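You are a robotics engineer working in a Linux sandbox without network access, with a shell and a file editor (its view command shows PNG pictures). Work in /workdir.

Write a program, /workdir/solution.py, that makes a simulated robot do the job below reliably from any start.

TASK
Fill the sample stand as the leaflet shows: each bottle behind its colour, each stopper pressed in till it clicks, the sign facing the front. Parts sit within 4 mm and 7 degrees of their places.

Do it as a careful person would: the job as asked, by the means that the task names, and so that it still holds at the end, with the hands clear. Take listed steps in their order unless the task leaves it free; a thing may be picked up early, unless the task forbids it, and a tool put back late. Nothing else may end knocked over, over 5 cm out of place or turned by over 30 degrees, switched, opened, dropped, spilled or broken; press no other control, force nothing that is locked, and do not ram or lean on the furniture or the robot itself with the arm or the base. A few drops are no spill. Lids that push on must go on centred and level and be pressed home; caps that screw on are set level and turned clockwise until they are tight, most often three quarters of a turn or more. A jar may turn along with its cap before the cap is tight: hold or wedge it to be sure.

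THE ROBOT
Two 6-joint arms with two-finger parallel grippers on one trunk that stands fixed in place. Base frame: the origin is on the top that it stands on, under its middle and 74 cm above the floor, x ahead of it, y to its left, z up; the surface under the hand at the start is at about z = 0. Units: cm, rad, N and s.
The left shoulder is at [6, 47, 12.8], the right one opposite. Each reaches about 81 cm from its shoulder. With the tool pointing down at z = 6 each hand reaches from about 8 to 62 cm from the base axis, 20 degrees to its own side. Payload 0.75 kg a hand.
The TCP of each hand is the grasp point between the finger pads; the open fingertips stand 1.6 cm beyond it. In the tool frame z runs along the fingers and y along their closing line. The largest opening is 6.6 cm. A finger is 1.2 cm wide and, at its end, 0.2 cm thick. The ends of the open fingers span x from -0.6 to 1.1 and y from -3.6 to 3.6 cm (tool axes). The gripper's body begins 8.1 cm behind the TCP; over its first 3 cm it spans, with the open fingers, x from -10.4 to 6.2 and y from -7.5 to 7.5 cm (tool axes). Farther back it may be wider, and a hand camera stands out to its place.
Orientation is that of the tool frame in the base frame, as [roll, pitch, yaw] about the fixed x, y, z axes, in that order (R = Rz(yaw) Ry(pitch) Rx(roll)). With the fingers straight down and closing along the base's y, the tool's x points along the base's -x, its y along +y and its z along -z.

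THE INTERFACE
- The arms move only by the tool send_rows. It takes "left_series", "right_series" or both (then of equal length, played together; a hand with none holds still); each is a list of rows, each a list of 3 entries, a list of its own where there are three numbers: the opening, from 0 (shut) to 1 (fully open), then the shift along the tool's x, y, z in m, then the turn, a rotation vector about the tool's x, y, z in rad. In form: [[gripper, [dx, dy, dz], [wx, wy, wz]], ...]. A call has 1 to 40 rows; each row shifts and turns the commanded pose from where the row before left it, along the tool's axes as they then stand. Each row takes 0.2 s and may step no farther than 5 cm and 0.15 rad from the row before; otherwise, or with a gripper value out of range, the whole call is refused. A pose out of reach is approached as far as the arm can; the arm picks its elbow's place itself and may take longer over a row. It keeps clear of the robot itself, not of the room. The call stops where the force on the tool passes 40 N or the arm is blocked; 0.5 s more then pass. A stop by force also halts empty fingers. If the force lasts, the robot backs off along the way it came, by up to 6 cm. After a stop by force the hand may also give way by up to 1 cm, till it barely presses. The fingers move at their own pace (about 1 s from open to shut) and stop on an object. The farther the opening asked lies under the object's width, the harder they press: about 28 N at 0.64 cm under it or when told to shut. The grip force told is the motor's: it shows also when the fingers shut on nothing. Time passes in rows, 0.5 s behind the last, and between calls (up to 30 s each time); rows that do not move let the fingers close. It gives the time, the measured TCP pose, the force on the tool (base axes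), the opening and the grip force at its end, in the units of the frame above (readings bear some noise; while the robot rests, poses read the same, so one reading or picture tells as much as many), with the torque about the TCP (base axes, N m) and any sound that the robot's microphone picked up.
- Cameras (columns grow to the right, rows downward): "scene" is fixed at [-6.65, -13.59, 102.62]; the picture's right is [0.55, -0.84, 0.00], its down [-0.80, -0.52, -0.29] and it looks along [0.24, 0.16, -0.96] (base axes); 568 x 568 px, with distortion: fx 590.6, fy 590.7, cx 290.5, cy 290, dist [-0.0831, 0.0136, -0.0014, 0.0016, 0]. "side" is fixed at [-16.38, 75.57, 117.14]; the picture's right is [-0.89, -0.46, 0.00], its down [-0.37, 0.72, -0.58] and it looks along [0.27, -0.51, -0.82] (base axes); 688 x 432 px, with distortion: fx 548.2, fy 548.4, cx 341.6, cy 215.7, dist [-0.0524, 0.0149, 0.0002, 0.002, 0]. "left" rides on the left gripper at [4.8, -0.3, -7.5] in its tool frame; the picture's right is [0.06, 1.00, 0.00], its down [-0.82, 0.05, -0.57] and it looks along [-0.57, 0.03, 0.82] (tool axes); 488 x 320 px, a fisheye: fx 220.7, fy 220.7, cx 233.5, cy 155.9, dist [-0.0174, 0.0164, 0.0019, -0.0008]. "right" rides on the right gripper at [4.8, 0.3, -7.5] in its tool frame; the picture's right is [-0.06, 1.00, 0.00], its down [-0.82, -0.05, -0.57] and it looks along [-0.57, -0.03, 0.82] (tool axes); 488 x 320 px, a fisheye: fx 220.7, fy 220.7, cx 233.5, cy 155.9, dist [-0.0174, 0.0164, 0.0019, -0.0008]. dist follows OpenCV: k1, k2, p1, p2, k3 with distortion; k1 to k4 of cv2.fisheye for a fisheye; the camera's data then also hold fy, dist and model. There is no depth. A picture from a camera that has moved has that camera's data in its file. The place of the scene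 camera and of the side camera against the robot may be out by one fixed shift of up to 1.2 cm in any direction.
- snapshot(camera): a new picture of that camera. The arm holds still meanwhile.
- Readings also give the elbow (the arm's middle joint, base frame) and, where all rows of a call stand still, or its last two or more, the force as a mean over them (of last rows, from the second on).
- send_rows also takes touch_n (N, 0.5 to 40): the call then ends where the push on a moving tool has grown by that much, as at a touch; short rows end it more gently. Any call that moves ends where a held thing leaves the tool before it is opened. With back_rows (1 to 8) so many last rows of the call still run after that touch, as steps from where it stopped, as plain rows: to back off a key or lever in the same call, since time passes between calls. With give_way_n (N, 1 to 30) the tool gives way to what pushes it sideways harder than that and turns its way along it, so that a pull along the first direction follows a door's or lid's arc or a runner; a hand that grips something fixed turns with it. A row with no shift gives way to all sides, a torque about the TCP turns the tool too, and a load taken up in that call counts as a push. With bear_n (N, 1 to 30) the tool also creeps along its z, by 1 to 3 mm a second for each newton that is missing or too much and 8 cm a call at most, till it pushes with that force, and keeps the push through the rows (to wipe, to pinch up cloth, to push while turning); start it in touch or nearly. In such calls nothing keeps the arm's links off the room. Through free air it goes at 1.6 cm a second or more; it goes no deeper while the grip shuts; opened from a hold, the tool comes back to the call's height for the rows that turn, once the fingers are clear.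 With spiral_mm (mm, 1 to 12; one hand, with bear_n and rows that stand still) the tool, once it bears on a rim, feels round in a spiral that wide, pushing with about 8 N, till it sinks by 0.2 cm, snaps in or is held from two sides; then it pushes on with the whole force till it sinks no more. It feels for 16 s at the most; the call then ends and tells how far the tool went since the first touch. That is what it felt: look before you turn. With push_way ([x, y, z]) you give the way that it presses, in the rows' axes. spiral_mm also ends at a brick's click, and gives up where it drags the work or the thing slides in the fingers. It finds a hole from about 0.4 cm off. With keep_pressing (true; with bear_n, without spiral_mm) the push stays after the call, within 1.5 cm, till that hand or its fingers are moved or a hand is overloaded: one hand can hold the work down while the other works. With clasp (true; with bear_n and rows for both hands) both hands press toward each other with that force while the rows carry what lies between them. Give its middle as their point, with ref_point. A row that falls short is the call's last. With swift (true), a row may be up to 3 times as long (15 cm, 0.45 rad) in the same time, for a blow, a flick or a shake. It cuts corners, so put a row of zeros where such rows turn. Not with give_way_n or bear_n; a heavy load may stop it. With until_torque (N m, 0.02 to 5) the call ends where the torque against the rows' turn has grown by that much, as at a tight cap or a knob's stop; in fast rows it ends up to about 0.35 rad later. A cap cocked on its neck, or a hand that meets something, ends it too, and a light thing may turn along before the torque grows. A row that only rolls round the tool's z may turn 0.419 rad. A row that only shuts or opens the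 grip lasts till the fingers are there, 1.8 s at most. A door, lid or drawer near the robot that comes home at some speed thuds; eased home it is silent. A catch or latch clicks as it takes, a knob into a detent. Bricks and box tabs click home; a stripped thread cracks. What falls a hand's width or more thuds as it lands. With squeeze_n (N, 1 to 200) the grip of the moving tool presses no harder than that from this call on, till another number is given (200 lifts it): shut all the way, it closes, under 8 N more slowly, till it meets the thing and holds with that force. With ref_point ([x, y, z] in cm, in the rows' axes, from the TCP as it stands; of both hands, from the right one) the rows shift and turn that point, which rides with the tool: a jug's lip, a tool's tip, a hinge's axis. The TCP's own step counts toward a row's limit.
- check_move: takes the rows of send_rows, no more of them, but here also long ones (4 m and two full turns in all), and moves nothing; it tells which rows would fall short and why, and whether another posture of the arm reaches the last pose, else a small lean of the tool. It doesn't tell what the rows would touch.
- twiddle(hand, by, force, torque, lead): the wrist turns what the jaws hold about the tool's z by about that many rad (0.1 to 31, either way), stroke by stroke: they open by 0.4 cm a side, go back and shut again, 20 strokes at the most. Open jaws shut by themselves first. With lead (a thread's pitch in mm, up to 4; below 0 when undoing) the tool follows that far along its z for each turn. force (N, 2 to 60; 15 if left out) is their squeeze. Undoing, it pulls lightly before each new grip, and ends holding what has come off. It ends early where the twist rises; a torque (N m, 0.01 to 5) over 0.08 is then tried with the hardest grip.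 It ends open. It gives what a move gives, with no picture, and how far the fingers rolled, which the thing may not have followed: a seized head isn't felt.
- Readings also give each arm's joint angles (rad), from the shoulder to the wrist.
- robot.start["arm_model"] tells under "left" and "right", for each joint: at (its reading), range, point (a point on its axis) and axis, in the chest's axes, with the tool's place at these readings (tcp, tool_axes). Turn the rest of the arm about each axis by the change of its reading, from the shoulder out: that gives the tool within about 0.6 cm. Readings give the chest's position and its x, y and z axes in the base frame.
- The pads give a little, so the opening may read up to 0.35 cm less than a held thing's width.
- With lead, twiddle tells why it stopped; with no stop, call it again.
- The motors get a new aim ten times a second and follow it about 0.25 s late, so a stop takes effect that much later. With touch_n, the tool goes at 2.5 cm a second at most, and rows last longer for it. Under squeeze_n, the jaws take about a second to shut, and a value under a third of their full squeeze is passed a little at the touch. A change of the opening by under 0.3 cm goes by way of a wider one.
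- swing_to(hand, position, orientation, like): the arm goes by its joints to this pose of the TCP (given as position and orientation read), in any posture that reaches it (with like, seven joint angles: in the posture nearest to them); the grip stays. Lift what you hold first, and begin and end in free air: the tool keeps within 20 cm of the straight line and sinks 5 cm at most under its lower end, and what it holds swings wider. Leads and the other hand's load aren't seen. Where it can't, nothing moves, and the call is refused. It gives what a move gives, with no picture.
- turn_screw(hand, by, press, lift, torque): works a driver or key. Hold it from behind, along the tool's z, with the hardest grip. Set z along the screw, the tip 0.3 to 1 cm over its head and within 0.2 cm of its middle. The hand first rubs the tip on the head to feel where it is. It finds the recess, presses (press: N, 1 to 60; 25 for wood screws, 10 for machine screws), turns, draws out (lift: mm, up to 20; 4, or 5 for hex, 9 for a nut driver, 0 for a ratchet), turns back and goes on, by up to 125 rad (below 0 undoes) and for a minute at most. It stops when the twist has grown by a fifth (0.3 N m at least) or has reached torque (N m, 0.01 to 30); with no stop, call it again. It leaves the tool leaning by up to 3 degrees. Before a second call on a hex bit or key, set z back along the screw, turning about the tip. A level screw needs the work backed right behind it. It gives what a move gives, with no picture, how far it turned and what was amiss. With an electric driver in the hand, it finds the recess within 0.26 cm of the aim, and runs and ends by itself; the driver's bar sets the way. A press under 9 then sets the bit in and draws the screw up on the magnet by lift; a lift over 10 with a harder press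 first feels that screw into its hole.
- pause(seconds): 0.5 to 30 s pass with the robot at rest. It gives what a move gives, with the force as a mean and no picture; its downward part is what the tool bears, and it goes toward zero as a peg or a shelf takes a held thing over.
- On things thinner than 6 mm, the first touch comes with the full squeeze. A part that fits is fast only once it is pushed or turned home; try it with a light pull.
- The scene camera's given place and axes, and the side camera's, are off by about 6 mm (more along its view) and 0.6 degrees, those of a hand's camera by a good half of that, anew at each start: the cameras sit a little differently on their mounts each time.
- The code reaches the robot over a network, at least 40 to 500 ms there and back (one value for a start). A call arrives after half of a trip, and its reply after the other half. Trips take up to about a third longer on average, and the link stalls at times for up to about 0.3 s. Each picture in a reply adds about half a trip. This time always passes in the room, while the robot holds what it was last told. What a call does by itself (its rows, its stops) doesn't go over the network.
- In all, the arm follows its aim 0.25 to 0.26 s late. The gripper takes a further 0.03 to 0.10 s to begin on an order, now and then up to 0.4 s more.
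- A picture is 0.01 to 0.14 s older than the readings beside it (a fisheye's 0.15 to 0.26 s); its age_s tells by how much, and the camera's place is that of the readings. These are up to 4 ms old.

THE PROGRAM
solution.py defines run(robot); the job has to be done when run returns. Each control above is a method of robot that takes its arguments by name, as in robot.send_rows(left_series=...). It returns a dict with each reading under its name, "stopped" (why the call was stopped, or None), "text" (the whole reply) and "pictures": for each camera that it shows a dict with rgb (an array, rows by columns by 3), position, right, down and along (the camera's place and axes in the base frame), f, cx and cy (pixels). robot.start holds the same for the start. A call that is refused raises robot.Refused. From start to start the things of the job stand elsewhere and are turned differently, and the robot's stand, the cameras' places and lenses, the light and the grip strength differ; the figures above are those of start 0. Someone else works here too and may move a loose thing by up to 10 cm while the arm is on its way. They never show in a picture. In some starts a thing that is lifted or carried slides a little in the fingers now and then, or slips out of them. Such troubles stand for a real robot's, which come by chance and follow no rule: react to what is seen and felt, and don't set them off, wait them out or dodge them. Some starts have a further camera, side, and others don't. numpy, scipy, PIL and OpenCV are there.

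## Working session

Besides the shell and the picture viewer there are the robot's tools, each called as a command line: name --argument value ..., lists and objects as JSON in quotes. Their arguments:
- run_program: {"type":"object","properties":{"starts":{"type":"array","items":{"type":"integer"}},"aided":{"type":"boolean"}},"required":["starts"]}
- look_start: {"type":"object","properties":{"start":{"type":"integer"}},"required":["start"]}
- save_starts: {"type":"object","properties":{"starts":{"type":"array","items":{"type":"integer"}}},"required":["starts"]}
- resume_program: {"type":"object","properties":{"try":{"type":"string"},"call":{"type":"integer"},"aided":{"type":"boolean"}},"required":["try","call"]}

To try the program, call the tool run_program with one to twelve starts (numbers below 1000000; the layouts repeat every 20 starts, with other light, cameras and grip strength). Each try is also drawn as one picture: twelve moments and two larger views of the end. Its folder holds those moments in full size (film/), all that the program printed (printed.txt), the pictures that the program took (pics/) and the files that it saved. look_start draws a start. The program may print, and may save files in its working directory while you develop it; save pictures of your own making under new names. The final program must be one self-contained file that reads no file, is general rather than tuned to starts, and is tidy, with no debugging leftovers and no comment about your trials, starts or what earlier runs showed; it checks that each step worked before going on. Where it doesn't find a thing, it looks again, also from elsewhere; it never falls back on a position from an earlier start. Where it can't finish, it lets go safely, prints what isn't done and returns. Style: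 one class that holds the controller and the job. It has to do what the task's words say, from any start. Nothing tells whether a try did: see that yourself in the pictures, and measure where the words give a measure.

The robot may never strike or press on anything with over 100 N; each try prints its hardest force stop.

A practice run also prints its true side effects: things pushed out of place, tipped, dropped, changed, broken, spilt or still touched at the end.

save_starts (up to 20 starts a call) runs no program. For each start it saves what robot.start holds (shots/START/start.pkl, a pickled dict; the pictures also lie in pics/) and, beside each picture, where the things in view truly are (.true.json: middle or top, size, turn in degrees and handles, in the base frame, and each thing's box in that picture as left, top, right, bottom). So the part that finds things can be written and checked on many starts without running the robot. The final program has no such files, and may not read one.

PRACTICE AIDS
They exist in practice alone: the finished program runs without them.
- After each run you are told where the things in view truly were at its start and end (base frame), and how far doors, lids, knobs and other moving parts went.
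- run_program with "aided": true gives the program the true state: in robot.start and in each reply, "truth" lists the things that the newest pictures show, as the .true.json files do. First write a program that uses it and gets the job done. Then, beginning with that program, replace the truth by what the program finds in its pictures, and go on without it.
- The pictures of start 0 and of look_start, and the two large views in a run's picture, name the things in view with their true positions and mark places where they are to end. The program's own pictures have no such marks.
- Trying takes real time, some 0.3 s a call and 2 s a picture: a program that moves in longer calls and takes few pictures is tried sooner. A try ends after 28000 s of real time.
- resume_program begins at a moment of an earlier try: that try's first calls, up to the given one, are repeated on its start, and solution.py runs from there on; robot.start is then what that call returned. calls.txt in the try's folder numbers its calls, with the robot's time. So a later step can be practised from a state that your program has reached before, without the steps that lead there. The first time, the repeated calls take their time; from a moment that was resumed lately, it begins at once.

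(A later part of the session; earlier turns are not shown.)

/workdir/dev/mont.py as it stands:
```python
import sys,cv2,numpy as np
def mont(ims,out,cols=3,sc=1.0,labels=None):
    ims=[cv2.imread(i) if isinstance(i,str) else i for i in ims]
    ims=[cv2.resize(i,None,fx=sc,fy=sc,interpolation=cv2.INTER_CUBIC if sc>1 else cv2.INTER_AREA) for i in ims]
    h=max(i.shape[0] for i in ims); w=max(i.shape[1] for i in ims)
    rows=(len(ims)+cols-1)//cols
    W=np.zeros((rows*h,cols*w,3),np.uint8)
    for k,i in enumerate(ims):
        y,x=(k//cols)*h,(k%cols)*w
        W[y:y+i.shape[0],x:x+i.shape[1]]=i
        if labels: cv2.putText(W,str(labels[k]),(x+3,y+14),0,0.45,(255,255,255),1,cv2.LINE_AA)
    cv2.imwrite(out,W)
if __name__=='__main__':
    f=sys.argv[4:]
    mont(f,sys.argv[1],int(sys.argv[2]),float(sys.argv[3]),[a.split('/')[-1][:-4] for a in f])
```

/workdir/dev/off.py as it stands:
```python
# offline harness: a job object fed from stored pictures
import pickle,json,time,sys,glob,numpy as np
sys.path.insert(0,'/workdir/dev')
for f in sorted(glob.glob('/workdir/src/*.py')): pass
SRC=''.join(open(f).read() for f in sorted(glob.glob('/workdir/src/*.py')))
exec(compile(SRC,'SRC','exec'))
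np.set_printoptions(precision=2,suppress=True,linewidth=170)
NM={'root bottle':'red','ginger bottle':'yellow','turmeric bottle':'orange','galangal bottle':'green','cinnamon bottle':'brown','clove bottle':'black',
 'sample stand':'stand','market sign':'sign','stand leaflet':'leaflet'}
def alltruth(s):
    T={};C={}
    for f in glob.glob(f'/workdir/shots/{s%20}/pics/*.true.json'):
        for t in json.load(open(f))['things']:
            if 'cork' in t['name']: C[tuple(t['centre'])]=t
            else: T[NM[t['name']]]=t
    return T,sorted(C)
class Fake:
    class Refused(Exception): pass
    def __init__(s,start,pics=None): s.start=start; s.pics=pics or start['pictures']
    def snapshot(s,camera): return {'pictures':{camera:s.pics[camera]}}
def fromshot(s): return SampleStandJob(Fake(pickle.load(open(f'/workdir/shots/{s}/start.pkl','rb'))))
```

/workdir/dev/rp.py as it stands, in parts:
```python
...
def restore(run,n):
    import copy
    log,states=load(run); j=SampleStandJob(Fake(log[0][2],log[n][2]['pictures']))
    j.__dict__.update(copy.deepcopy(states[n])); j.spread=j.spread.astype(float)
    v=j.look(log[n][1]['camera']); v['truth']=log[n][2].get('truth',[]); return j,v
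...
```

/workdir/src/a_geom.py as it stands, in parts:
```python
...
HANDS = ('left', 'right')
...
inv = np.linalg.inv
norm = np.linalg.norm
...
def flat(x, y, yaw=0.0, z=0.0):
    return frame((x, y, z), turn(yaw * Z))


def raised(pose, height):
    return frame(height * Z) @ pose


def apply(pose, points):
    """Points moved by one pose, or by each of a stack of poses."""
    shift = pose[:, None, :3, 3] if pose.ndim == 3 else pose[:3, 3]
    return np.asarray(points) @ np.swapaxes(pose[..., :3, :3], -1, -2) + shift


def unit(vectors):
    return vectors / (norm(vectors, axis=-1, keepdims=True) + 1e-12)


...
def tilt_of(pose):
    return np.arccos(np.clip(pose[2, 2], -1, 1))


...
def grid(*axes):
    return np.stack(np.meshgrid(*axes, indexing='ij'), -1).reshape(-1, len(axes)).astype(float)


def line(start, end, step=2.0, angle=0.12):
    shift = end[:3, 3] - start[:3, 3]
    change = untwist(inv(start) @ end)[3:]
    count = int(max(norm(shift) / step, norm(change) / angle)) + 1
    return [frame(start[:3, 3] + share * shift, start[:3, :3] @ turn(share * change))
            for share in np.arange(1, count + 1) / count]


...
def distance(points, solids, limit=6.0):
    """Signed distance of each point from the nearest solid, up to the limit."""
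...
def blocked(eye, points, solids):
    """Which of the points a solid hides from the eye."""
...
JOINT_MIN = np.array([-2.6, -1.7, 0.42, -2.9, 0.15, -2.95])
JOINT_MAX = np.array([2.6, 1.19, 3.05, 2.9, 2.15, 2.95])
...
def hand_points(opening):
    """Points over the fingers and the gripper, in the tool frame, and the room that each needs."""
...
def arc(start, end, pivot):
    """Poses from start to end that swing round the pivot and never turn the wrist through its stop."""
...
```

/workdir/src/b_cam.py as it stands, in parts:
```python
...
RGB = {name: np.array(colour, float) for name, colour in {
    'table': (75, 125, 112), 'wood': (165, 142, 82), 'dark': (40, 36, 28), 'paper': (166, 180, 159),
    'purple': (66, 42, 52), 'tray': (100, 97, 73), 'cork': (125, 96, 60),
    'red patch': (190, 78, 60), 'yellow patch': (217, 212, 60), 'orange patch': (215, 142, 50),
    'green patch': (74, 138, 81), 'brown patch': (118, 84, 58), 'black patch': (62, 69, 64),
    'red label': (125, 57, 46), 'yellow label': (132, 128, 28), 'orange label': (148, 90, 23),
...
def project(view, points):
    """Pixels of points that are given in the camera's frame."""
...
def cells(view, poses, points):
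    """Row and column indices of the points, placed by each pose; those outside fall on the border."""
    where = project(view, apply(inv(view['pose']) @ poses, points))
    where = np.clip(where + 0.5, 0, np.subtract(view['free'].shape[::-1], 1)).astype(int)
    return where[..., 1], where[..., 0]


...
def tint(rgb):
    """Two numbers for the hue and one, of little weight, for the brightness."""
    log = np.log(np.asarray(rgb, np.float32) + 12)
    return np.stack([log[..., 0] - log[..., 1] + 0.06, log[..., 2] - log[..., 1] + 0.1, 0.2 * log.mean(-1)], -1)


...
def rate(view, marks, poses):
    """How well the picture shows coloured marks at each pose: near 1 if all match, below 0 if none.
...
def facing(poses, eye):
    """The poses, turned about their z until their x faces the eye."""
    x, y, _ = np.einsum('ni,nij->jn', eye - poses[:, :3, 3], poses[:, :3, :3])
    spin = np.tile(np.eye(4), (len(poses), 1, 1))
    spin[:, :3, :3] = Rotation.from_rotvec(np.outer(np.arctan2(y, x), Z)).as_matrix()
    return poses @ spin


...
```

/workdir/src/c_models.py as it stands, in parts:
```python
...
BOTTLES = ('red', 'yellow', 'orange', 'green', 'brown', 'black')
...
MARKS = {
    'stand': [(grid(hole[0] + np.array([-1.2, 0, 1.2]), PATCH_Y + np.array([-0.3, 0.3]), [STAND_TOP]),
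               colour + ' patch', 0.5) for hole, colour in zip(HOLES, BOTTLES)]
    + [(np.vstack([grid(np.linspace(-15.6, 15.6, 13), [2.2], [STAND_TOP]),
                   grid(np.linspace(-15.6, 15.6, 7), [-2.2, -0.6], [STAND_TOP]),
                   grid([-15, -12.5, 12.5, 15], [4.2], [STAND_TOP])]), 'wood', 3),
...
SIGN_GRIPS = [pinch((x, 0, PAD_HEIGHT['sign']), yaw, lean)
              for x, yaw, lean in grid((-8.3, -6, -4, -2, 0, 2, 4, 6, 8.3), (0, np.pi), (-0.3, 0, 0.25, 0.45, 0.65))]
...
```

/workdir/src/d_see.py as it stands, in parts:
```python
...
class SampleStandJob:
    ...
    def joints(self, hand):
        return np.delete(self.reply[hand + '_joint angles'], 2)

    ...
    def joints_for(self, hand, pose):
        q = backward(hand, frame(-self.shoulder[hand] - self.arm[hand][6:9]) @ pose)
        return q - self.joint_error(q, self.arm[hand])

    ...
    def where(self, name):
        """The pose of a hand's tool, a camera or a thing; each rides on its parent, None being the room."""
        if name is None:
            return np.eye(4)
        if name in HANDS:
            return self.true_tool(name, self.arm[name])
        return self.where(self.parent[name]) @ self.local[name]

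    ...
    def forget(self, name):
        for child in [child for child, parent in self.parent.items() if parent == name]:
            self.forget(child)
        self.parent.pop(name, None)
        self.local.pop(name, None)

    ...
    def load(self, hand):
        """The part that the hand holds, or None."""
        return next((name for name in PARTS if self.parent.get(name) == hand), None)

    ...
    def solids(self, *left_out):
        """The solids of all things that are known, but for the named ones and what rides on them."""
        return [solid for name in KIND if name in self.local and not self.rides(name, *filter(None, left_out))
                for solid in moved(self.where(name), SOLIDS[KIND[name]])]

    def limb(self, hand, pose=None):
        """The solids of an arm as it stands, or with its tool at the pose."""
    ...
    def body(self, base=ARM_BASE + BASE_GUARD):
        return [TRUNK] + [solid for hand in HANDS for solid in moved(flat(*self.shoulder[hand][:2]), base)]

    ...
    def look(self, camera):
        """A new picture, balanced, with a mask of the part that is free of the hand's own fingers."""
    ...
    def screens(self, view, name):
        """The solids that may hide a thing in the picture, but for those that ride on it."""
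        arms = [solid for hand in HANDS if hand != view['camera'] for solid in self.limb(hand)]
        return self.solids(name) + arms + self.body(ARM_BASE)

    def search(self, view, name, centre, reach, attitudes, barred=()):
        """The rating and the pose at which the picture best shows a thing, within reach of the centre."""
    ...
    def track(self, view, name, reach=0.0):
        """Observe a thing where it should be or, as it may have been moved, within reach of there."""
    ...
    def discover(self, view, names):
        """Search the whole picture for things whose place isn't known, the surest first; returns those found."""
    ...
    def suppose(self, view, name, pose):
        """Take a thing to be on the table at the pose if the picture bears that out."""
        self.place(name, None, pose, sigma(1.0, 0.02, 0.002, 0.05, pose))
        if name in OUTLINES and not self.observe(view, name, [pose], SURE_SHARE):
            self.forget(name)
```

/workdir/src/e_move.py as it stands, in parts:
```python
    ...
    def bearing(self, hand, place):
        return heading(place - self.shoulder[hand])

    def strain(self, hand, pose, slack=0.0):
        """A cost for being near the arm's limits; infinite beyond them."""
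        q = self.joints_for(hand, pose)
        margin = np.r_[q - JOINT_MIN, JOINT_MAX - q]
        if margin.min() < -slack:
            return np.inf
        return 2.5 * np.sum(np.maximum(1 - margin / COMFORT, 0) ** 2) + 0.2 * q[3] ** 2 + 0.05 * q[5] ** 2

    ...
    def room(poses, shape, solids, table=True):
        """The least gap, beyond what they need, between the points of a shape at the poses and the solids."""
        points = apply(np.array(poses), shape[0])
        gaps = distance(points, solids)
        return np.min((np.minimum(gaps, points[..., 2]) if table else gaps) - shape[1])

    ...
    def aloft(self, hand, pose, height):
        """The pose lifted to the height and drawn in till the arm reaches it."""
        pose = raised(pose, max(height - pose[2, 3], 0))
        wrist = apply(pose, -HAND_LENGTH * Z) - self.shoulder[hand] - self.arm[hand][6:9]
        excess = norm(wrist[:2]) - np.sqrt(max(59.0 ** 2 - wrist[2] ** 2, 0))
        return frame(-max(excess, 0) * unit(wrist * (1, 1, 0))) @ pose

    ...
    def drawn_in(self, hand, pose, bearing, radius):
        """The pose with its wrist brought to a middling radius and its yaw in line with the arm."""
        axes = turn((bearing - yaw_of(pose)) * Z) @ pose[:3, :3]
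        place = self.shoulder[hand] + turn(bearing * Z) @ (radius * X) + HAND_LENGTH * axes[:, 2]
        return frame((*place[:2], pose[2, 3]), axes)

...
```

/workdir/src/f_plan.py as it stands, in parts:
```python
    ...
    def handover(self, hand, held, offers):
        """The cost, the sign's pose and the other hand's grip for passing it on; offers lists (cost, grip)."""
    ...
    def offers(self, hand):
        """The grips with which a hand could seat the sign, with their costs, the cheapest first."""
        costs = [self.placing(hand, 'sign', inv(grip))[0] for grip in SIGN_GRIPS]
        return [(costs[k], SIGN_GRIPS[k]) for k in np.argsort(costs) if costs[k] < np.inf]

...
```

```bash
cd /workdir && cat dev/q10.py | head -50; cat > dev/q22.py <<'EOF'
# colours at the marks of truly placed bottles (fixed cameras), with the rating of each colour name
exec(open('/workdir/dev/off.py').read())
cam=sys.argv[1]; out=[]
for s in range(1000,1118):
    j=fromshot(s); T,C=alltruth(s)
    if cam not in j.reply['pictures']: continue
    v=j.look(cam); j.discover(v,['stand'])
    if 'stand' not in j.local: continue
    for n in BOTTLES:
        if n not in T: continue
        c=np.array(T[n]['centre']); pose=flat(*c[:2])
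        if blocked(v['pose'][:3,3],apply(pose,[[0,0,2],[0,0,5],[0,0,7]]),j.screens(v,None)).any(): continue
        r,p=j.search(v,n,c[:2],3,[np.eye(4)])
        if p is None: continue
        j.suppose(v,n,p)
        if n not in j.local: continue
        P=facing(j.where(n)[None],v['pose'][:3,3])
        cols=[v['image'][cells(v,P,m[0])][0] for m in MARKS[n][:2]]
        out.append((s,n,cols,[rate(v,MARKS[k][:2],P)[0] for k in BOTTLES],[rate(v,MARKS[k][:1],P)[0] for k in BOTTLES],c))
        j.forget(n)
pickle.dump(out,open(f'/tmp/q22_{cam}.pkl','wb'))
for n in BOTTLES:
    L=[o for o in out if o[1]==n]
    print(n,len(L),'label',np.median([np.median(o[2][0],0) for o in L],0),RGB[n+' label'],'spice',np.median([np.median(o[2][1],0) for o in L],0),RGB[n+' spice'])
    print('   rates',np.median([o[3] for o in L],0),'wrong',sum(BOTTLES[np.argmax(o[3])]!=n for o in L),'label only',np.median([o[4] for o in L],0),'wrong',sum(BOTTLES[np.argmax(o[4])]!=n for o in L))
EOF
(python dev/q22.py side > /tmp/q22_side.txt 2>&1 &); python dev/q22.py scene; sleep 5; cat /tmp/q22_side.txt
```

```text
# colour margins in close views; odd calls
exec(open('/workdir/dev/rp.py').read().split("if __name__")[0])
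import re
rows=[]
for d in sorted(glob.glob('/workdir/runs/017_*')+glob.glob('/workdir/runs/016_*')):
    run=d.split('/')[-1]; L=open(d+'/out.txt').read().split('\n'); o=run[-2:]
    seen=set()
    for l in L:
        m=re.match(r'\[(\d+)\] GRASP (\w+) (\w+) ',l)
        if m and m[3] in BOTTLES and m[3] not in seen:
            seen.add(m[3]); j,v=restore(run,int(m[1])); n=m[3]; j.track(v,n,2)
            pose=facing(j.where(n)[None],v['pose'][:3,3]); r={c:rate(v,MARKS[c][:2],pose)[0] for c in BOTTLES}
            b=max((c for c in r if c!=n),key=r.get); o+=f' {n[:3]} {r[n]:.2f}/{b[:3]} {r[b]:.2f}'
    print(o,flush=True)
red 71 label [96.   56.95 42.74] [125.  57.  46.] spice [86.09 89.77 75.43] [104. 107.  89.]
   rates [ 0.29 -0.39 -0.45 -0.29  0.12 -0.15] wrong 24 label only [ 0.09 -0.53 -0.51 -0.54  0.22 -0.54] wrong 41
yellow 66 label [134.8  130.86  37.4 ] [132. 128.  28.] spice [121.01 126.28  85.43] [148. 148.  95.]
   rates [-0.45  0.49 -0.1  -0.31 -0.48 -0.53] wrong 0 label only [-0.54  0.4  -0.13 -0.52 -0.53 -0.54] wrong 2
orange 84 label [144.45  93.51  36.04] [148.  90.  23.] spice [138.36 120.19  80.14] [170. 139.  87.]
   rates [-0.46 -0.02  0.51 -0.14 -0.3  -0.54] wrong 4 label only [-0.5  -0.27  0.33 -0.54 -0.33 -0.54] wrong 13
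green 79 label [55.73 94.12 54.1 ] [51. 96. 53.] spice [110.14 114.97  90.15] [134. 121.  91.]
   rates [-0.13 -0.19 -0.36  0.38 -0.26 -0.42] wrong 0 label only [-0.54 -0.52 -0.53  0.42 -0.54 -0.54] wrong 0
brown 59 label [76.48 62.39 44.36] [79. 57. 38.] spice [102.24 101.93  85.77] [122. 108.  91.]
   rates [ 0.03 -0.37 -0.39 -0.11  0.44 -0.26] wrong 0 label only [-0.44 -0.52 -0.5  -0.53  0.39 -0.51] wrong 0
black 65 label [44.24 51.84 43.88] [46. 53. 49.] spice [83.14 95.47 85.06] [90. 97. 87.]
   rates [-0.17 -0.47 -0.51 -0.42 -0.41  0.49] wrong 0 label only [-0.53 -0.54 -0.54 -0.49 -0.51  0.42] wrong 0
```

```bash
cd /workdir && cat /tmp/q22_side.txt; cat > /tmp/a.py <<'EOF'
exec(open('/workdir/dev/off.py').read())
for cam in ('scene','side'):
    out=pickle.load(open(f'/tmp/q22_{cam}.pkl','rb'))
    for n in BOTTLES:
        L=[o for o in out if o[1]==n]
        t=np.array([tint(o[2][0]) for o in L])
        print(cam,n,'ref',tint(RGB[n+' label']),'med',np.median(t,1).mean(0),'q',np.percentile(np.median(t,1)[:,0],[0,10,50,90,100]),np.percentile(np.median(t,1)[:,1],[0,10,50,90,100]))
        t=np.array([tint(o[2][1]) for o in L])
        print('      spice ref',tint(RGB[n+' spice']),'med',np.median(t,1).mean(0),'q',np.percentile(np.median(t,1)[:,0],[0,10,50,90,100]),np.percentile(np.median(t,1)[:,1],[0,10,50,90,100]))
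EOF
python /tmp/a.py
```

```text
scene red ref [ 0.75 -0.07  0.88] med [ 0.46 -0.12  0.86] q [-0.08  0.31  0.45  0.64  0.94] [-0.22 -0.15 -0.12 -0.09 -0.03]
      spice ref [ 0.03 -0.06  0.94] med [-0.   -0.06  0.91] q [-0.11 -0.04  0.    0.02  0.09] [-0.09 -0.08 -0.06 -0.04 -0.03]
scene yellow ref [ 0.09 -1.15  0.91] med [ 0.06 -0.84  0.91] q [-0.04  0.02  0.06  0.09  0.1 ] [-1.36 -1.06 -0.87 -0.58 -0.32]
      spice ref [ 0.06 -0.3   0.99] med [ 0.01 -0.27  0.95] q [-0.04 -0.01  0.01  0.03  0.06] [-0.34 -0.31 -0.27 -0.23 -0.2 ]
scene orange ref [ 0.51 -0.97  0.88] med [ 0.4  -0.65  0.9 ] q [0.11 0.34 0.42 0.47 0.5 ] [-1.05 -0.86 -0.67 -0.42 -0.17]
      spice ref [ 0.25 -0.32  0.99] med [ 0.19 -0.28  0.96] q [0.11 0.16 0.19 0.22 0.25] [-0.35 -0.32 -0.28 -0.24 -0.18]
scene green ref [-0.48 -0.41  0.87] med [-0.33 -0.32  0.87] q [-0.69 -0.45 -0.31 -0.22 -0.17] [-0.44 -0.4  -0.32 -0.25 -0.2 ]
      spice ref [ 0.15 -0.16  0.97] med [ 0.05 -0.14  0.94] q [-0.04  0.01  0.05  0.08  0.12] [-0.22 -0.16 -0.14 -0.12 -0.09]
scene brown ref [ 0.34 -0.22  0.84] med [ 0.22 -0.19  0.85] q [0.07 0.14 0.21 0.31 0.4 ] [-0.31 -0.27 -0.17 -0.14 -0.11]
      spice ref [ 0.17 -0.05  0.95] med [ 0.07 -0.07  0.93] q [-0.    0.03  0.07  0.1   0.15] [-0.11 -0.09 -0.06 -0.05 -0.05]
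scene black ref [-0.05  0.04  0.82] med [-0.07 -0.03  0.81] q [-0.16 -0.09 -0.06 -0.05  0.01] [-0.09 -0.07 -0.02  0.01  0.06]
      spice ref [-0.01  0.    0.93] med [-0.05 -0.01  0.91] q [-0.12 -0.08 -0.05 -0.02  0.  ] [-0.05 -0.03 -0.01  0.    0.01]Traceback (most recent call last):
  File "/tmp/a.py", line 3, in <module>
    out=pickle.load(open(f'/tmp/q22_{cam}.pkl','rb'))
                    ~~~~^^^^^^^^^^^^^^^^^^^^^^^^^^^^
FileNotFoundError: [Errno 2] No such file or directory: '/tmp/q22_side.pkl'
```

```bash
cd /workdir && grep -n -A75 'FETCH sign' runs/027_start1110/out.txt | cut -c1-190 | head -110
```

```text
348:[344] FETCH sign t=717.9
349-[347]     r sign ok 62/0.94 61/0.92 d=0.01   err [-0.63 -0.71 0.0] tilt 0.1/0 dyaw -1.2
350-[347] GRASP right sign [46.27 -22.1 13.71 1.55 0.65] t=740.7
351-[349]   settled in 1 [-0.03 -0.01 0.27]
352-[350]     r sign ok 52/0.90 d=0.02   err [-0.64 -0.73 -0.0] tilt 0.1/0 dyaw -1.2
353-[351]   lowered right 0.12 F [0.2 1.2 1.8]
354-[353] DELIVER right sign t=762.6
355-[353] HAND_OVER right t=762.6
356-[354] SEND_OBSERVER right [17.85 3.28 27.38 1.05 0.65] [20.0 7.0 14.0 -2.09 3.14] t=770.4
357-[357]     l sign ok 61/0.40 146/0.90 110/0.67 60/0.40 144/0.91 60/0.39 56/0.36 29/0.18 35/0.21 25/0.15 d=0.72   err [-0.69 -0.57 -0.08] tilt 3.1/3 dyaw 0.0
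358-[357] GRASP left sign [23.23 13.01 26.58 1.05 0.31] t=780.0
359-[357] TROUBLE the left hand finds no free way
360-[357] RECOVER t=780.0
361-[358] DELIVER right sign t=781.7
362-[360] HAND_OVER right t=791.5
363-[361] SEND_OBSERVER right [17.89 3.28 27.55 1.05 0.65] [20.0 7.0 14.0 -2.09 3.14] t=794.7
364-[363]     l sign ok 143/0.92 142/0.90 143/0.91 85/0.56 139/0.90 145/0.90 30/0.19 34/0.22 33/0.20 16/0.10 d=0.20   err [-0.7 -0.59 -0.23] tilt 0.3/0 dyaw -0.1
365-[363] GRASP left sign [23.15 12.79 27.41 1.04 0.3] t=803.2
366-[366]   settled in 2 [-0.01 0.05 -0.04]
367-[367]     l sign ok 64/0.90 63/0.89 62/0.86 44/0.88 53/0.82 43/0.80 60/0.82 40/0.77 64/0.82 30/0.60 d=0.09   err [-0.73 -0.54 -0.19] tilt 0.3/0 dyaw -0.2
368-[368]   lowered left 0.02 F [3.8 -3.9 2.6]
369-[373] DELIVER left sign t=832.6
370-[374] SEND_OBSERVER left [23.74 18.19 15.21 -2.82 0.3] [29.97 20.29 2.06 0.32 3.14] t=839.9
371-[376]     r stand ok 199/0.90 d=0.04   err [-0.74 -0.55 0.01] tilt 0.1/0 dyaw -0.5
372-[376]     r sign ok 152/0.84 86/0.48 76/0.41 150/0.84 148/0.78 151/0.84 44/0.22 34/0.20 32/0.15 31/0.20 d=0.23   err [-0.83 -0.57 -0.01] tilt 0.3/0 dyaw -0.8
373-[377]     l stand ok 78/0.74 d=0.02   err [-0.75 -0.56 0.01] tilt 0.1/0 dyaw -0.5
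374-[377]     l sign ok 27/0.82 23/0.74 21/0.75 29/0.78 26/0.81 28/0.85 24/0.80 29/0.94 25/0.78 22/0.76 d=0.00   err [-0.73 -0.59 -0.01] tilt 0.3/0 dyaw -0.8
375-[377] INSERT left sign [23.74 18.19 15.21 -2.82 0.3] t=847.5
376-[380]   settled in 2 [0.02 -0.06 0.0]
377-[381]     r stand ok 194/0.90 d=0.01   err [-0.75 -0.55 0.01] tilt 0.1/0 dyaw -0.4
378-[381]     r sign ok 107/0.85 108/0.87 61/0.51 77/0.61 108/0.84 106/0.85 31/0.24 45/0.37 25/0.18 34/0.31 d=0.09   err [-0.83 -0.51 -0.01] tilt 0.1/0 dyaw -0.6
379-[382]     l stand ok 62/0.76 d=0.03   err [-0.77 -0.53 0.01] tilt 0.1/0 dyaw -0.5
380-[382]     l sign FAIL 24/0.73 18/0.58 16/0.55 23/0.66 23/0.72 24/0.75 24/0.83 25/0.76 25/0.78 20/0.62 d=0.00   err [-0.83 -0.55 0.0] tilt 0.2/0 dyaw -0.5
381-[383]   settled in 1 [-0.04 -0.0 -0.04]
382-[384]     r stand ok 199/0.92 d=0.01   err [-0.76 -0.52 0.01] tilt 0.1/0 dyaw -0.5
383-[384]     r sign ok 101/0.81 102/0.82 63/0.53 79/0.62 107/0.83 102/0.82 37/0.29 33/0.27 24/0.17 31/0.28 d=0.01   err [-0.75 -0.53 -0.08] tilt 0.2/0 dyaw -0.3
384-[385]     l stand ok 61/0.76 d=0.01   err [-0.77 -0.52 0.01] tilt 0.1/0 dyaw -0.5
385-[385]     l sign ok 25/0.76 19/0.61 16/0.57 24/0.67 24/0.77 25/0.76 22/0.76 25/0.76 23/0.72 21/0.66 d=0.00   err [-0.75 -0.53 -0.08] tilt 0.2/0 dyaw -0.3
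386-[385]   OVER sign est miss [-0.04 0.01 2.91] rel err [0.01 -0.01 -0.09]
387-     [386] stopped in row 10 (left hand): touch
388-[386]   lowered left -0.11 F [-0.1 -0.6 0.9]
389-[386] RELEASE left sign stand t=861.5
390-[391]     r stand ok 189/0.91 d=0.03   err [-0.74 -0.51 0.01] tilt 0.1/0 dyaw -0.4
391-[391]     r sign ok 126/0.95 129/0.96 126/0.95 126/0.95 125/0.95 123/0.94 d=0.11   err [-0.78 -0.61 0.01] tilt 0.7/0 dyaw -0.4
392-[392]     l stand ok 103/0.84 d=0.01   err [-0.75 -0.5 0.01] tilt 0.1/0 dyaw -0.5
393-[392]     l sign ok 41/0.76 15/0.54 43/0.80 41/0.76 41/0.76 11/0.28 d=0.07   err [-0.79 -0.53 -0.0] tilt 0.3/0 dyaw -0.5
```

```bash
cd /workdir && grep -A75 'FETCH yellow' runs/027_start1106/out.txt | cut -c1-170 | head -90
```

```text
[48] FETCH yellow t=124.3
[50]     l yellow ok 98/0.87 97/0.86 d=0.03   err [-0.65 0.81 -0.0] tilt 0.0/0
[50]     l orange ok 61/0.91 61/0.91 d=0.01   err [-0.43 0.86 -0.01] tilt 0.0/0
[50]     l green ok 84/0.86 83/0.85 d=0.03   err [-0.48 0.7 -0.0] tilt 0.0/0
[50]     l brown ok 89/0.73 89/0.73 d=0.02   err [-0.33 0.73 -0.0] tilt 0.0/0
[50]     l black ok 77/0.63 77/0.63 d=0.05   err [-0.47 0.77 0.0] tilt 0.0/0
[50] GRASP left yellow [21.41 41.76 5.62 -0.79 0.4] t=131.6
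[53]   settled in 2 [0.03 0.01 -0.04]
[54]     l yellow ok 58/0.91 58/0.91 d=0.02   err [-0.54 0.7 0.0] tilt 0.0/0
[55]   lowered left 0.10 F [0.6 -0.8 1.5]
[57] DELIVER left yellow t=148.2
     [58] stopped in row 8 (left hand): the held thing left the tool
[58] TROUBLE yellow has slipped out of the fingers
[58] RECOVER t=150.4
[61] FETCH yellow t=155.6
[61] FIND yellow t=155.6
[63]       search stand 0.66 [33.19 3.29 47.87]
[63]     s stand ok 365/0.94 365/0.94 d=0.01   err [-0.21 0.75 0.0] tilt 0.1/0 dyaw 0.5
[63]       search tray 0.86 [33.5 -31.0 89.26]
[63]     s yellow FAIL 40/0.32 d=0.00   err [-0.85 1.42 2.4] tilt 0.0/90
[63]     s yellow ok 39/0.58 d=0.24   err [-0.56 0.5 0.02] tilt 90.0/90
[63] FETCH yellow t=159.9
[65]     l yellow ok 47/0.73 45/0.70 d=0.03   err [-0.54 0.48 0.02] tilt 90.0/90
[65] GRASP left yellow [24.15 49.87 2.43 1.86 0.55] t=168.0
[67]   settled in 1 [-0.02 0.09 -0.18]
[68]     l yellow ok 43/0.67 37/0.58 d=0.09   err [-0.62 0.51 0.02] tilt 90.0/90
[70]   settled in 2 [-0.05 -0.1 -0.02]
[71]     l yellow ok 38/0.59 38/0.59 d=0.01   err [-0.62 0.51 0.02] tilt 90.0/90
     [72] left hand out of reach, approached as far as the arm can: row 13 (row 13: the arm would meet the robot's body; short by 0.3 cm and 0.0 rad)
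[72] TROUBLE the left arm was stopped: out of reach
[72] RECOVER t=183.7
[75] FETCH yellow t=188.7
[77]     l yellow ok 46/0.72 45/0.70 d=0.04   err [-0.6 0.48 0.02] tilt 90.0/90
[77] GRASP left yellow [24.1 49.87 2.43 1.85 0.55] t=193.4
[80]   settled in 2 [-0.05 0.09 -0.06]
[81]     l yellow ok 42/0.66 43/0.67 d=0.02   err [-0.62 0.47 0.02] tilt 90.0/90
[83]   lowered left 0.04 F [0.1 1.7 2.3]
[85] DELIVER left yellow t=213.1
[88]     l stand FAIL 20/0.91 d=0.00   err [-0.2 0.76 0.0] tilt 0.1/0 dyaw 0.6
[88]     l yellow ok 29/0.62 29/0.62 19/0.39 28/0.61 20/0.40 15/0.33 30/0.62 30/0.67 22/0.46 17/0.38 d=0.12   err [0.06 0.95 -0.03] tilt 2.7/2
[89]       search stand -0.03 [37.4 -0.74 72.24]
[89]     s stand ok 175/0.93 d=0.00   err [-0.2 0.76 0.0] tilt 0.1/0 dyaw 0.6
[89] INSERT left yellow [29.0 -2.53 6.64 -2.31 1.01] t=225.1
[91]   settled in 1 [0.07 -0.03 0.12]
[92]     l stand ok 63/0.72 d=0.00   err [-0.21 0.76 0.0] tilt 0.1/0 dyaw 0.6
[92]     l yellow ok 33/0.70 31/0.66 19/0.38 23/0.51 19/0.39 19/0.41 30/0.62 32/0.70 17/0.36 18/0.41 d=0.01   err [0.08 0.91 -0.03] tilt 0.3/1
[92]   OVER yellow est miss [0.06 -0.06 3.75] rel err [0.3 -0.12 -0.04]
     [93] stopped in row 7 (left hand): touch
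     [94] stopped in row 3 (left hand): touch
[94]   lowered left 2.22 F [0.7 0.5 0.0]
     [96] the left tool went since the first touch: [0.02, 0.04, -2.2] | stopped in row 8 (left hand): it sank and bears again, or is held from two sides
[96] RELEASE left yellow stand t=241.8
[101]     l stand ok 37/0.86 d=0.00   err [-0.21 0.76 0.0] tilt 0.1/0 dyaw 0.6
[101]     l yellow FAIL 13/0.48 d=0.00   err [-0.11 0.81 0.01] tilt 0.1/0
[101] FETCH yellow t=248.1
[105]     r yellow ok 79/0.81 77/0.79 d=0.03   err [-0.11 0.78 0.01] tilt 0.1/0
[105] FETCH orange t=267.4
[108]     l orange ok 110/0.93 108/0.92 d=0.01   err [-0.42 0.83 -0.0] tilt 0.0/0
[108]     l green ok 118/0.98 118/0.98 d=0.02   err [-0.44 0.64 -0.0] tilt 0.0/0
[108]     l brown ok 101/0.92 101/0.92 d=0.01   err [-0.32 0.72 -0.0] tilt 0.0/0
[108]     l black ok 68/0.91 69/0.92 d=0.02   err [-0.48 0.73 -0.0] tilt 0.0/0
[108] GRASP left orange [40.11 28.98 5.83 0.79 0.2] t=282.8
[111]   settled in 2 [-0.04 0.01 0.02]
[112]     l orange ok 103/0.91 103/0.91 d=0.00   err [-0.44 0.84 -0.01] tilt 0.0/0
[113]   lowered left -0.08 F [0.4 -0.9 2.5]
[115] DELIVER left orange t=297.8
[117]     l stand ok 126/0.93 d=0.01   err [-0.19 0.74 0.0] tilt 0.1/0 dyaw 0.6
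[117]     l orange ok 78/0.79 43/0.42 43/0.39 33/0.80 32/0.31 55/0.59 33/0.79 44/0.50 19/0.41 28/0.33 d=0.10   err [-0.07 0.82 0.06] tilt 1.3/2
[117] INSERT left orange [31.96 0.89 7.16 -1.79 0.2] t=303.9
[121]   settled in 3 [-0.02 0.01 0.15]
[122]     l stand ok 107/0.86 d=0.00   err [-0.19 0.74 0.0] tilt 0.1/0 dyaw 0.6
[122]     l orange ok 77/0.78 50/0.48 37/0.35 32/0.78 43/0.43 19/0.45 31/0.74 42/0.46 10/0.22 37/0.44 d=0.00   err [-0.07 0.79 -0.0] tilt 0.2/0
[122]   OVER orange est miss [-0.0 0.01 3.69] rel err [0.12 -0.06 -0.01]
     [123] stopped in row 8 (left hand): touch
     [124] stopped in row 3 (left hand): touch
[124]   lowered left 2.12 F [-1.0 4.4 -0.9]
[125] RELEASE left orange stand t=319.2
[130]     l stand ok 141/0.89 d=0.03   err [-0.16 0.75 0.0] tilt 0.1/0 dyaw 0.5
[130]     l orange ok 80/0.78 d=0.10   err [-0.02 0.79 0.01] tilt 0.0/0
[130] FETCH green t=325.5
[132]     l green ok 98/0.84 98/0.84 d=0.01   err [-0.45 0.65 -0.0] tilt 0.0/0
[132]     l brown ok 88/0.72 89/0.73 d=0.00   err [-0.33 0.73 -0.0] tilt 0.0/0
[132] GRASP left green [24.11 32.92 5.83 -0.52 0.2] t=330.2
[134]   settled in 1 [0.04 -0.02 0.03]
[135]     l green ok 91/0.81 91/0.81 d=0.01   err [-0.45 0.65 -0.0] tilt 0.1/0
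[136]   lowered left -0.19 F [-0.4 0.2 1.9]
[138] DELIVER left green t=343.0
[140]     l stand ok 140/0.95 d=0.01   err [-0.16 0.74 0.0] tilt 0.1/0 dyaw 0.5
[140]     l green ok 49/0.49 88/0.83 71/0.67 17/0.42 89/0.84 13/0.33 29/0.63 35/0.36 14/0.30 39/0.54 d=0.55   err [-0.04 0.92 0.07] tilt 0.4/1
[140] INSERT left green [35.38 4.57 7.05 -1.79 0.2] t=347.1
```

```bash
cd /workdir && cat > /tmp/a.py <<'EOF'
exec(open('/workdir/dev/rp.py').read().split("if __name__")[0])
j,v=restore('027_start1110',357); print(j.track(v,'sign'))
_,m,g=j.handover('right',j.local['sign'],j.offers('left')); print(m)
j.opening['left']=3.0
hand='left'
goal=raised(j.where('sign')@[G for G in SIGN_GRIPS if norm((j.where('sign')@G)[:3,3]-[23.23,13.01,26.58])<1.0 and abs(tilt_of(-j.where('sign')@G)-.31)<.07][0],6)
print(goal, j.strain(hand,goal), j.joints_for(hand,goal), j.joints(hand), j.where(hand))
start=j.where(hand); pivot=j.shoulder[hand]
shape=hand_points(6.6); solids=j.solids()+j.body()+j.limb('right')
ends=min(j.room([start,goal],shape,solids)-.2,.3); print('ends',ends,j.room([start],shape,solids),j.room([goal],shape,solids))
for extra,radius in grid((0,3,6,9,13,18),(0,38)):
    height=max(start[2,3],goal[2,3])+extra
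    up,over=j.aloft(hand,start,height),j.aloft(hand,goal,height); stops=[up,over]
    if radius:
        b=[j.bearing(hand,p[:3,3]) for p in stops]; stops[1:1]=[j.drawn_in(hand,p,bb,radius) for p,bb in zip(stops,b)]
    across=[p for a,b in zip(stops,stops[1:]) for p in arc(a,b,pivot)]; path=line(start,up)+across+line(over,goal)
    Q=np.array([j.joints_for(hand,p) for p in across]); M=np.c_[Q-JOINT_MIN,JOINT_MAX-Q].min(0)
    print(extra,radius,M.argmin(),M.min().round(2),j.room(across,shape,solids).round(2),j.room(path,shape,solids).round(2))
EOF
python /tmp/a.py
```

```text
True
[[-0.5   0.87  0.   20.  ]
 [-0.87 -0.5   0.    7.  ]
 [ 0.    0.    1.   14.  ]
 [ 0.    0.    0.    1.  ]]
[[ 0.5   0.86 -0.08 22.94]
 [ 0.83 -0.5  -0.25 12.52]
 [-0.26  0.05 -0.97 32.75]
 [ 0.    0.    0.    1.  ]] 0.07436657850092245 [ 0.98  0.03  1.23  0.21  1.74 -1.09] [ 2.11 -0.22  1.52 -0.68  1.84  1.37] [[-0.68  0.49  0.54  1.59]
 [ 0.41  0.87 -0.28 17.21]
 [-0.61  0.03 -0.79 35.74]
 [ 0.    0.    0.    1.  ]]
ends -1.6279362562394826 5.2 -1.4279362562394826
0.0 0.0 10 0.3 -1.76 -1.76
0.0 38.0 10 0.3 -3.45 -3.45
3.0 0.0 10 0.16 -1.85 -1.85
3.0 38.0 10 0.16 -3.46 -3.46
6.0 0.0 10 0.02 -0.99 -1.43
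6.0 38.0 2 -0.22 -3.05 -3.05
9.0 0.0 10 -0.08 2.37 -1.43
9.0 38.0 2 -0.22 -2.09 -2.09
13.0 0.0 10 -0.23 5.2 -1.43
13.0 38.0 10 -0.34 1.07 -1.43
18.0 0.0 10 -0.68 5.2 -1.43
18.0 38.0 10 -0.68 5.2 -1.43
```

```bash
cd /workdir && cat >> /tmp/a.py <<'EOF'
P=apply(goal,shape[0])
for k,s in enumerate(j.limb('right')):
    d=distance(P,[s])-shape[1]; print(k,d.min().round(2),shape[0][d.argmin()],s[1])
d=distance(P,j.solids())-shape[1]; print(d.min(),shape[0][d.argmin()])
print(inv(j.local['sign']))
EOF
python /tmp/a.py | tail -16
```

```text
18.0 38.0 10 -0.68 5.2 -1.43
0 5.2 [ -4.   -7.5 -12.5] [5.1 7.5 2.2]
1 -1.43 [-11.5  -1.5  -8.1] [3.8 3.  3.2]
2 5.2 [ -4.   -7.5 -12.5] [1.5 1.5 1. ]
3 5.2 [ -4.   -7.5 -12.5] [1.3 0.7 1.6]
4 5.2 [ -4.   -7.5 -12.5] [2.5  2.1  3.25]
5 5.2 [ -4.   -7.5 -12.5] [1.3 0.7 1.6]
6 5.2 [ -4.   -7.5 -12.5] [2.5  2.1  3.25]
7 5.2 [ -4.   -7.5 -12.5] [ 4.    4.   17.29]
8 5.2 [ -4.   -7.5 -12.5] [ 3.5  3.5 17. ]
9 5.2 [ -4.   -7.5 -12.5] [3.5  3.5  5.25]
3.9136118656741306 [ 0.8 -3.3  1.6]
[[ 0.79  0.   -0.61  4.28]
 [-0.   -1.   -0.    0.03]
 [-0.61  0.   -0.79 13.55]
 [ 0.    0.    0.    1.  ]]
```

```bash
cd /workdir && for d in runs/020_*; do echo == $d; grep -E 'FORCED|LOOSE' $d/out.txt | awk '{k=$3 $4 $5 $6 $7; if($2=="FORCED"|| !(k in s)){print} s[k]=1}' | cut -c1-90; done; cat dev/mont.py; sed -n 1,200p dev/mock.py | head -120
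```

```text
== runs/020_start67
[35] FORCED DROP red at [35.01 34.29 19.63]
[40]    LOOSE root bottle [38.0 34.7 1.7] 90
[101] FORCED DROP orange at [34.36 34.42 19.99]
[106]    LOOSE turmeric bottle [27.8 36.0 1.7] 90
[189] FORCED DROP stopper 1 at [28.19 -17.22 18.25]
[268] FORCED DROP stopper 4 at [25.52 -19.09 16.01]
[273]    LOOSE cork stopper [13.4 -5.7 1.3] 180
[419] FORCED DROP stopper 5 at [30.81 -12.92 16.55]
[424]    LOOSE cork stopper [36.9 0.4 1.3] 59
[424]    LOOSE cork stopper [16.1 -0.7 1.3] 180
[672] FORCED DROP stopper 6 at [25.22 -12.77 16.41]
[677]    LOOSE cork stopper [25.2 -11.5 2.7] 64
[677]    LOOSE cork stopper [13.3 8.2 1.3] 91
== runs/020_start72
[58] FORCED DROP yellow at [22.76 30.41 19.66]
[63]    LOOSE ginger bottle [25.0 39.7 1.7] 90
[153] FORCED DROP green at [39.57 18.73 20.01]
[158]    LOOSE galangal bottle [24.2 24.5 1.7] 90
[289] FORCED DROP stopper 3 at [33.5 6.36 16.56]
[295]    LOOSE cork stopper [32.5 -4.6 1.3] 180
== runs/020_start73
[56] FORCED DROP yellow at [29.09 11.34 19.27]
[61]    LOOSE ginger bottle [32.4 20.8 1.7] 90
[274] FORCED DROP stopper 3 at [28.28 -1.61 16.63]
[279]    LOOSE cork stopper [36.5 -11.0 1.3] 180
== runs/020_start74
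[60] FORCED DROP yellow at [29.42 50.52 19.84]
[65]    LOOSE ginger bottle [29.2 46.1 1.7] 90
[82]    LOOSE ginger bottle [36.6 17.5 18.2] 179
[183] FORCED DROP black at [35.93 2.28 19.14]
[188]    LOOSE ginger bottle [36.4 17.5 5.5] 180
[188]    LOOSE clove bottle [46.1 -7.0 1.7] 90
[257]    LOOSE cork stopper [22.1 -2.8 1.3] 180
== runs/020_start75
[86] FORCED DROP orange at [34.53 20.53 20.03]
[91]    LOOSE turmeric bottle [38.5 20.2 5.7] 90
[244] FORCED DROP brown at [24.17 10.78 19.52]
== runs/020_start76
[87] FORCED DROP orange at [30.06 2.58 20.03]
[92]    LOOSE turmeric bottle [33.4 15.6 5.7] 90
[114] FORCED DROP green at [17.51 28.34 19.33]
[119]    LOOSE galangal bottle [15.1 38.6 1.7] 90
[290] FORCED DROP black at [16.41 0.94 21.12]
[294]    LOOSE turmeric bottle [33.3 15.7 5.7] 90
[294]    LOOSE clove bottle [18.0 4.8 1.7] 90
== runs/020_start77
== runs/020_start78
[228] FORCED DROP orange at [31.96 28.24 19.76]
[233]    LOOSE turmeric bottle [28.3 32.0 1.7] 90
[252] FORCED DROP green at [24.75 20.99 19.58]
[257]    LOOSE turmeric bottle [27.1 30.5 1.7] 90
[257]    LOOSE galangal bottle [13.6 61.7 1.7] 90
[330] FORCED DROP stopper 2 at [28.96 -13.51 17.17]
[335]    LOOSE cork stopper [-1.1 -35.2 1.4] 91
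import sys,cv2,numpy as np
def mont(ims,out,cols=3,sc=1.0,labels=None):
    ims=[cv2.imread(i) if isinstance(i,str) else i for i in ims]
    ims=[cv2.resize(i,None,fx=sc,fy=sc,interpolation=cv2.INTER_CUBIC if sc>1 else cv2.INTER_AREA) for i in ims]
    h=max(i.shape[0] for i in ims); w=max(i.shape[1] for i in ims)
    rows=(len(ims)+cols-1)//cols
    W=np.zeros((rows*h,cols*w,3),np.uint8)
    for k,i in enumerate(ims):
        y,x=(k//cols)*h,(k%cols)*w
        W[y:y+i.shape[0],x:x+i.shape[1]]=i
        if labels: cv2.putText(W,str(labels[k]),(x+3,y+14),0,0.45,(255,255,255),1,cv2.LINE_AA)
    cv2.imwrite(out,W)
if __name__=='__main__':
    f=sys.argv[4:]
    mont(f,sys.argv[1],int(sys.argv[2]),float(sys.argv[3]),[a.split('/')[-1][:-4] for a in f])
# kinematic mock: mock.py layouts [key=value..]; perfect arm, vision replaced by truth
import os; os.environ['OMP_NUM_THREADS']=os.environ['OPENBLAS_NUM_THREADS']='1'
exec(open('/workdir/dev/off.py').read())
exec(open('/workdir/dev/wrap.py').read())
OPT=dict(a.split('=') for a in sys.argv[2:])
class Mock:
    class Refused(Exception): pass
    def __init__(s,L,seed=0):
        s.start=pickle.load(open(f'/workdir/shots/{L}/start.pkl','rb')); s.r={k:v for k,v in s.start.items() if k not in('pictures','truth')}
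        T,C=alltruth(L); s.T={}; s.rng=np.random.default_rng(seed+L); s.events=[]
        for n,t in T.items(): s.T[n]=flat(*t['centre'][:2],np.radians(t['yaw']),0.45 if n=='sign' else 0)
        s.T.setdefault('leaflet',flat(70,0,-np.pi/2))
        s.T['tray']=flat(s.T['sign'][0,3]-14,s.T['sign'][1,3],np.pi/2)
        for n,p in zip(STOPPERS,TRAY_SEATS): s.T[n]=s.T['tray']@frame(p)
        s.pose={h:frame(s.r[h+'_position'],Rotation.from_euler('xyz',s.r[h+'_orientation']).as_matrix()) for h in HANDS}
        s.sh={h:np.add(s.r['chest position'],s.r['arm_model'][h]['point'][1]) for h in HANDS}; s.held={}; s.worst={}; s.t=0
    def snapshot(s,camera): return {'pictures':{camera:s.start['pictures'][camera]}}
    def pause(s,seconds): s.t+=seconds; return dict(s.r,t=s.t,text='',stopped=None)
    def floor(s,n):
        p=s.T[n]
        if tilt_of(p)>0.5: return 0,False
        for b in (BOTTLES if n in STOPPERS else ['stand']):
            q=s.T[b]@SEATS[n][1]
            if norm(q[:2,3]-p[:2,3])<0.4: return q[2,3],n in STOPPERS
        return 0,False
    def send_rows(s,left_series=None,right_series=None,**o):
        h='left' if left_series else 'right'; rows=left_series or right_series; assert 1<=len(rows)<=40; text=''; stop=None; heard=''
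        for g,d,w in rows:
            assert norm(d)<=0.0501 and norm(w)<=0.1501 and 0<=g<=1; s.t+=0.2
            new=s.pose[h]@twist(np.r_[np.array(d)*100,w]); q=backward(h,frame(-s.sh[h])@new)
            if norm(forward(h,q)[0][:3,3]+s.sh[h]-new[:3,3])>0.5 or min((q-JOINT_MIN).min(),(JOINT_MAX-q).min())<-0.15: text='short by'; break
            s.pose[h]=new; s.r[h+'_joint angles']=np.insert(q,2,0).tolist()
            if h in s.held and g*6.6>s.r[h+'_width']: s.letgo(h)
            if h in s.held:
                n,loc=s.held[h]; s.T[n]=new@loc; z,click=s.floor(n)
                if 'touch_n' in o and s.T[n][2,3]<z+0.05 and tilt_of(s.T[n])<0.5:
                    s.pose[h]=raised(new,z-s.T[n][2,3]); s.T[n]=s.pose[h]@loc; stop='touch'; text='as much as was asked'; heard='snap' if click else ''; break
                if s.T[n][2,3]>5 and norm(d)>0.02 and s.rng.random()<float(OPT.get('drop',0)) and n!='sign' and len(s.events)<3: s.drop(h)
            else:
                s.r[h+'_width']=g*6.6
                if g==0:
                    for n in PARTS:
                        p=apply(inv(s.T[n]),apply(new,PAD)); k=KIND[n]
                        if (abs(p[1])<0.5 and abs(p[0])<10 and 1<p[2]<14.5) if n=='sign' else (norm(p[:2])<1 and 0<p[2]<(8 if k=='bottle' else 2.7) and (k!='bottle' or p[2]<7)):
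                            s.held[h]=(n,inv(new)@s.T[n]); s.r[h+'_width']=np.mean(WIDTH[k]); break
            skip=[s.held[k][0] for k in s.held]
            for n in s.T:
                if n in skip: continue
                gap=distance(apply(new,hand_points(s.r[h+'_width'])[0]),moved(s.T[n],SOLIDS[KIND[n]])).min()
                if gap<-0.05 and g>0: s.worst[n]=min(s.worst.get(n,0),round(gap,2))
        s.t+=0.7; s.r[h+'_position']=s.pose[h][:3,3].tolist(); s.r[h+'_orientation']=Rotation.from_matrix(s.pose[h][:3,:3]).as_euler('xyz').tolist()
        return dict(s.r,t=round(s.t),text=text,stopped=stop,heard=heard)
    def letgo(s,h): del s.held[h]
    def drop(s,h):
        n=s.held.pop(h)[0]; s.r[h+'_width']=0.0
        while True:
            xy=s.T[n][:2,3]+s.rng.normal(0,8,2)
            if distance(np.r_[xy,1][None],[x for m in s.T if m!=n for x in moved(s.T[m],SOLIDS[KIND[m]])]+[TRUNK]).min()>4.5: break
        s.T[n]=flat(*xy,s.rng.uniform(0,6.28))@LYING[KIND[n]]; s.events.append((n,xy.round()))
class M(Dev):
    def keep(s): pass
    def world(s): return s.robot._r
    def visible(s,v,n):
        p=s.world().T[n]; c=cells(v,p[None],[CORE[KIND[n]]]); return v['free'][c][0,0]>0 and not blocked(v['pose'][:3,3],apply(p,[CORE[KIND[n]]]),s.screens(v,n))[0]
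    def search(s,v,n,c,reach,att,*b):
        p=s.world().T[n]
        return (0.8,p) if abs(tilt_of(p)-tilt_of(att[0]))<0.3 and np.all(abs(p[:2,3]-np.array(c)[:2])<=reach) and (s.visible(v,n) or KIND[n] in('stand','leaflet','tray')) else (0,None)
    def observe(s,v,n,g,ls):
        p=s.world().T[n]
        if min(norm(x[:3,3]-p[:3,3]) for x in g)>1.2: return False
        s.local[n]=inv(s.where(s.parent[n]))@p; return True
    def observe_fingers(s,v): return True
    def check_face(s,v): pass
    def check_colour(s,v,n): pass
    def follow(s,v,*n): pass
for L in map(int,sys.argv[1].split(',')):
    os.makedirs(f'/tmp/mock/{L}',exist_ok=True); os.chdir(f'/tmp/mock/{L}'); w=Mock(L,int(OPT.get('seed',0))); r=Recorder(w); j=M(r); t0=time.time()
    print(L,end=' ')
    try: j.run()
    except Exception: print(traceback.format_exc()[-700:])
    r.out.close(); print('   troubles',j.troubles,'t',int(w.t),'cpu',int(time.time()-t0),w.worst,w.events,flush=True)
```

```bash
cd /workdir && cat > dev/q23.py <<'EOF'
# crops of fallen parts in hand pictures
exec(open('/workdir/dev/rp.py').read().split("if __name__")[0])
ims=[];lab=[];rows=[]
for d in sorted(glob.glob('/workdir/runs/020_*')):
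    run=d.split('/')[-1]; log,states=load(run); seen={}
    for n in sorted(states):
        cam=log[n][1].get('camera')
        if cam not in HANDS: continue
        for t in log[n][2].get('truth',[]):
            if (sys.argv[1] in t['name']) and t['tilt']>20 and t['centre'][2]<6:
                j,v=restore(run,n); c=np.array(t['centre']); way=c-v['pose'][:3,3]; p=project(v,apply(inv(v['pose']),c))
                if not(30<p[0]<458 and 30<p[1]<290) or not v['free'][int(p[1]),int(p[0])] or norm(way)>38: continue
                sl=np.arccos(-unit(way)[2]); key=(tuple(np.round(c)),round(sl*5),round(norm(way)/8))
                if key in seen: continue
                seen[key]=1; h=int(float(sys.argv[2])*220/norm(way))
                im=cv2.getRectSubPix(np.clip(v['image']*1.15,0,255).astype(np.uint8),(2*h,2*h),tuple(p))[...,::-1]
                ims.append(cv2.resize(im,(150,150),interpolation=cv2.INTER_CUBIC)); lab.append(f'{run[-2:]}/{n} {t["tilt"]} {sl:.1f} {norm(way):.0f}')
mont(ims[:60],'/workdir/v/a.png',10,1.0,lab); print(len(ims))
EOF
python dev/q23.py cork 4.5
```

```text
28
```

View /workdir/v/a.png

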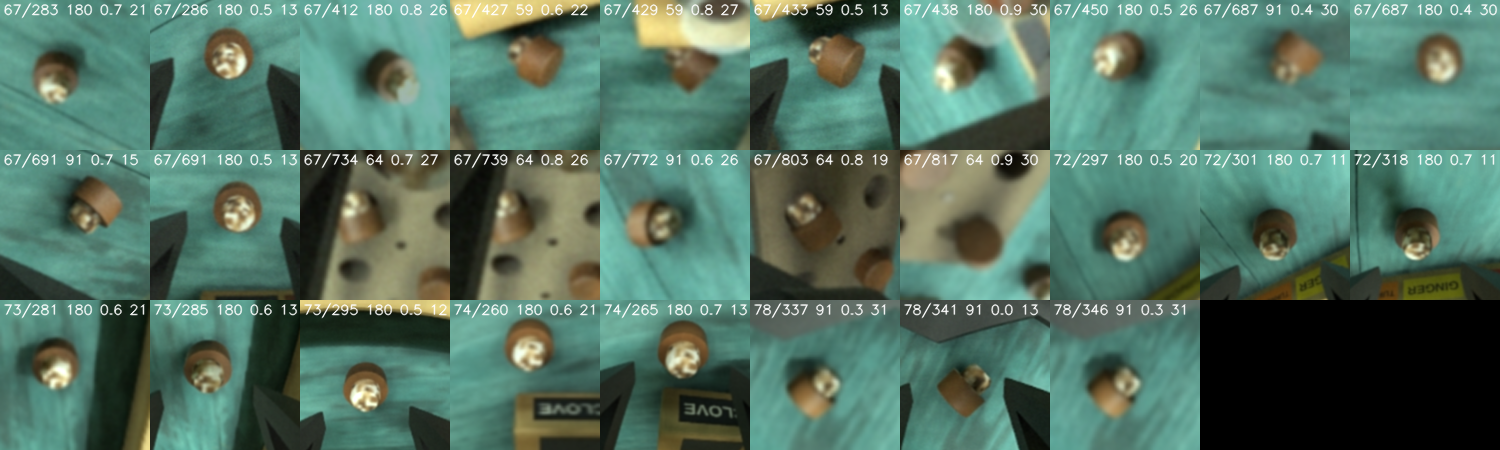

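```bash
cd /workdir && python dev/q23.py bottle 6.5
```

```text
66
```

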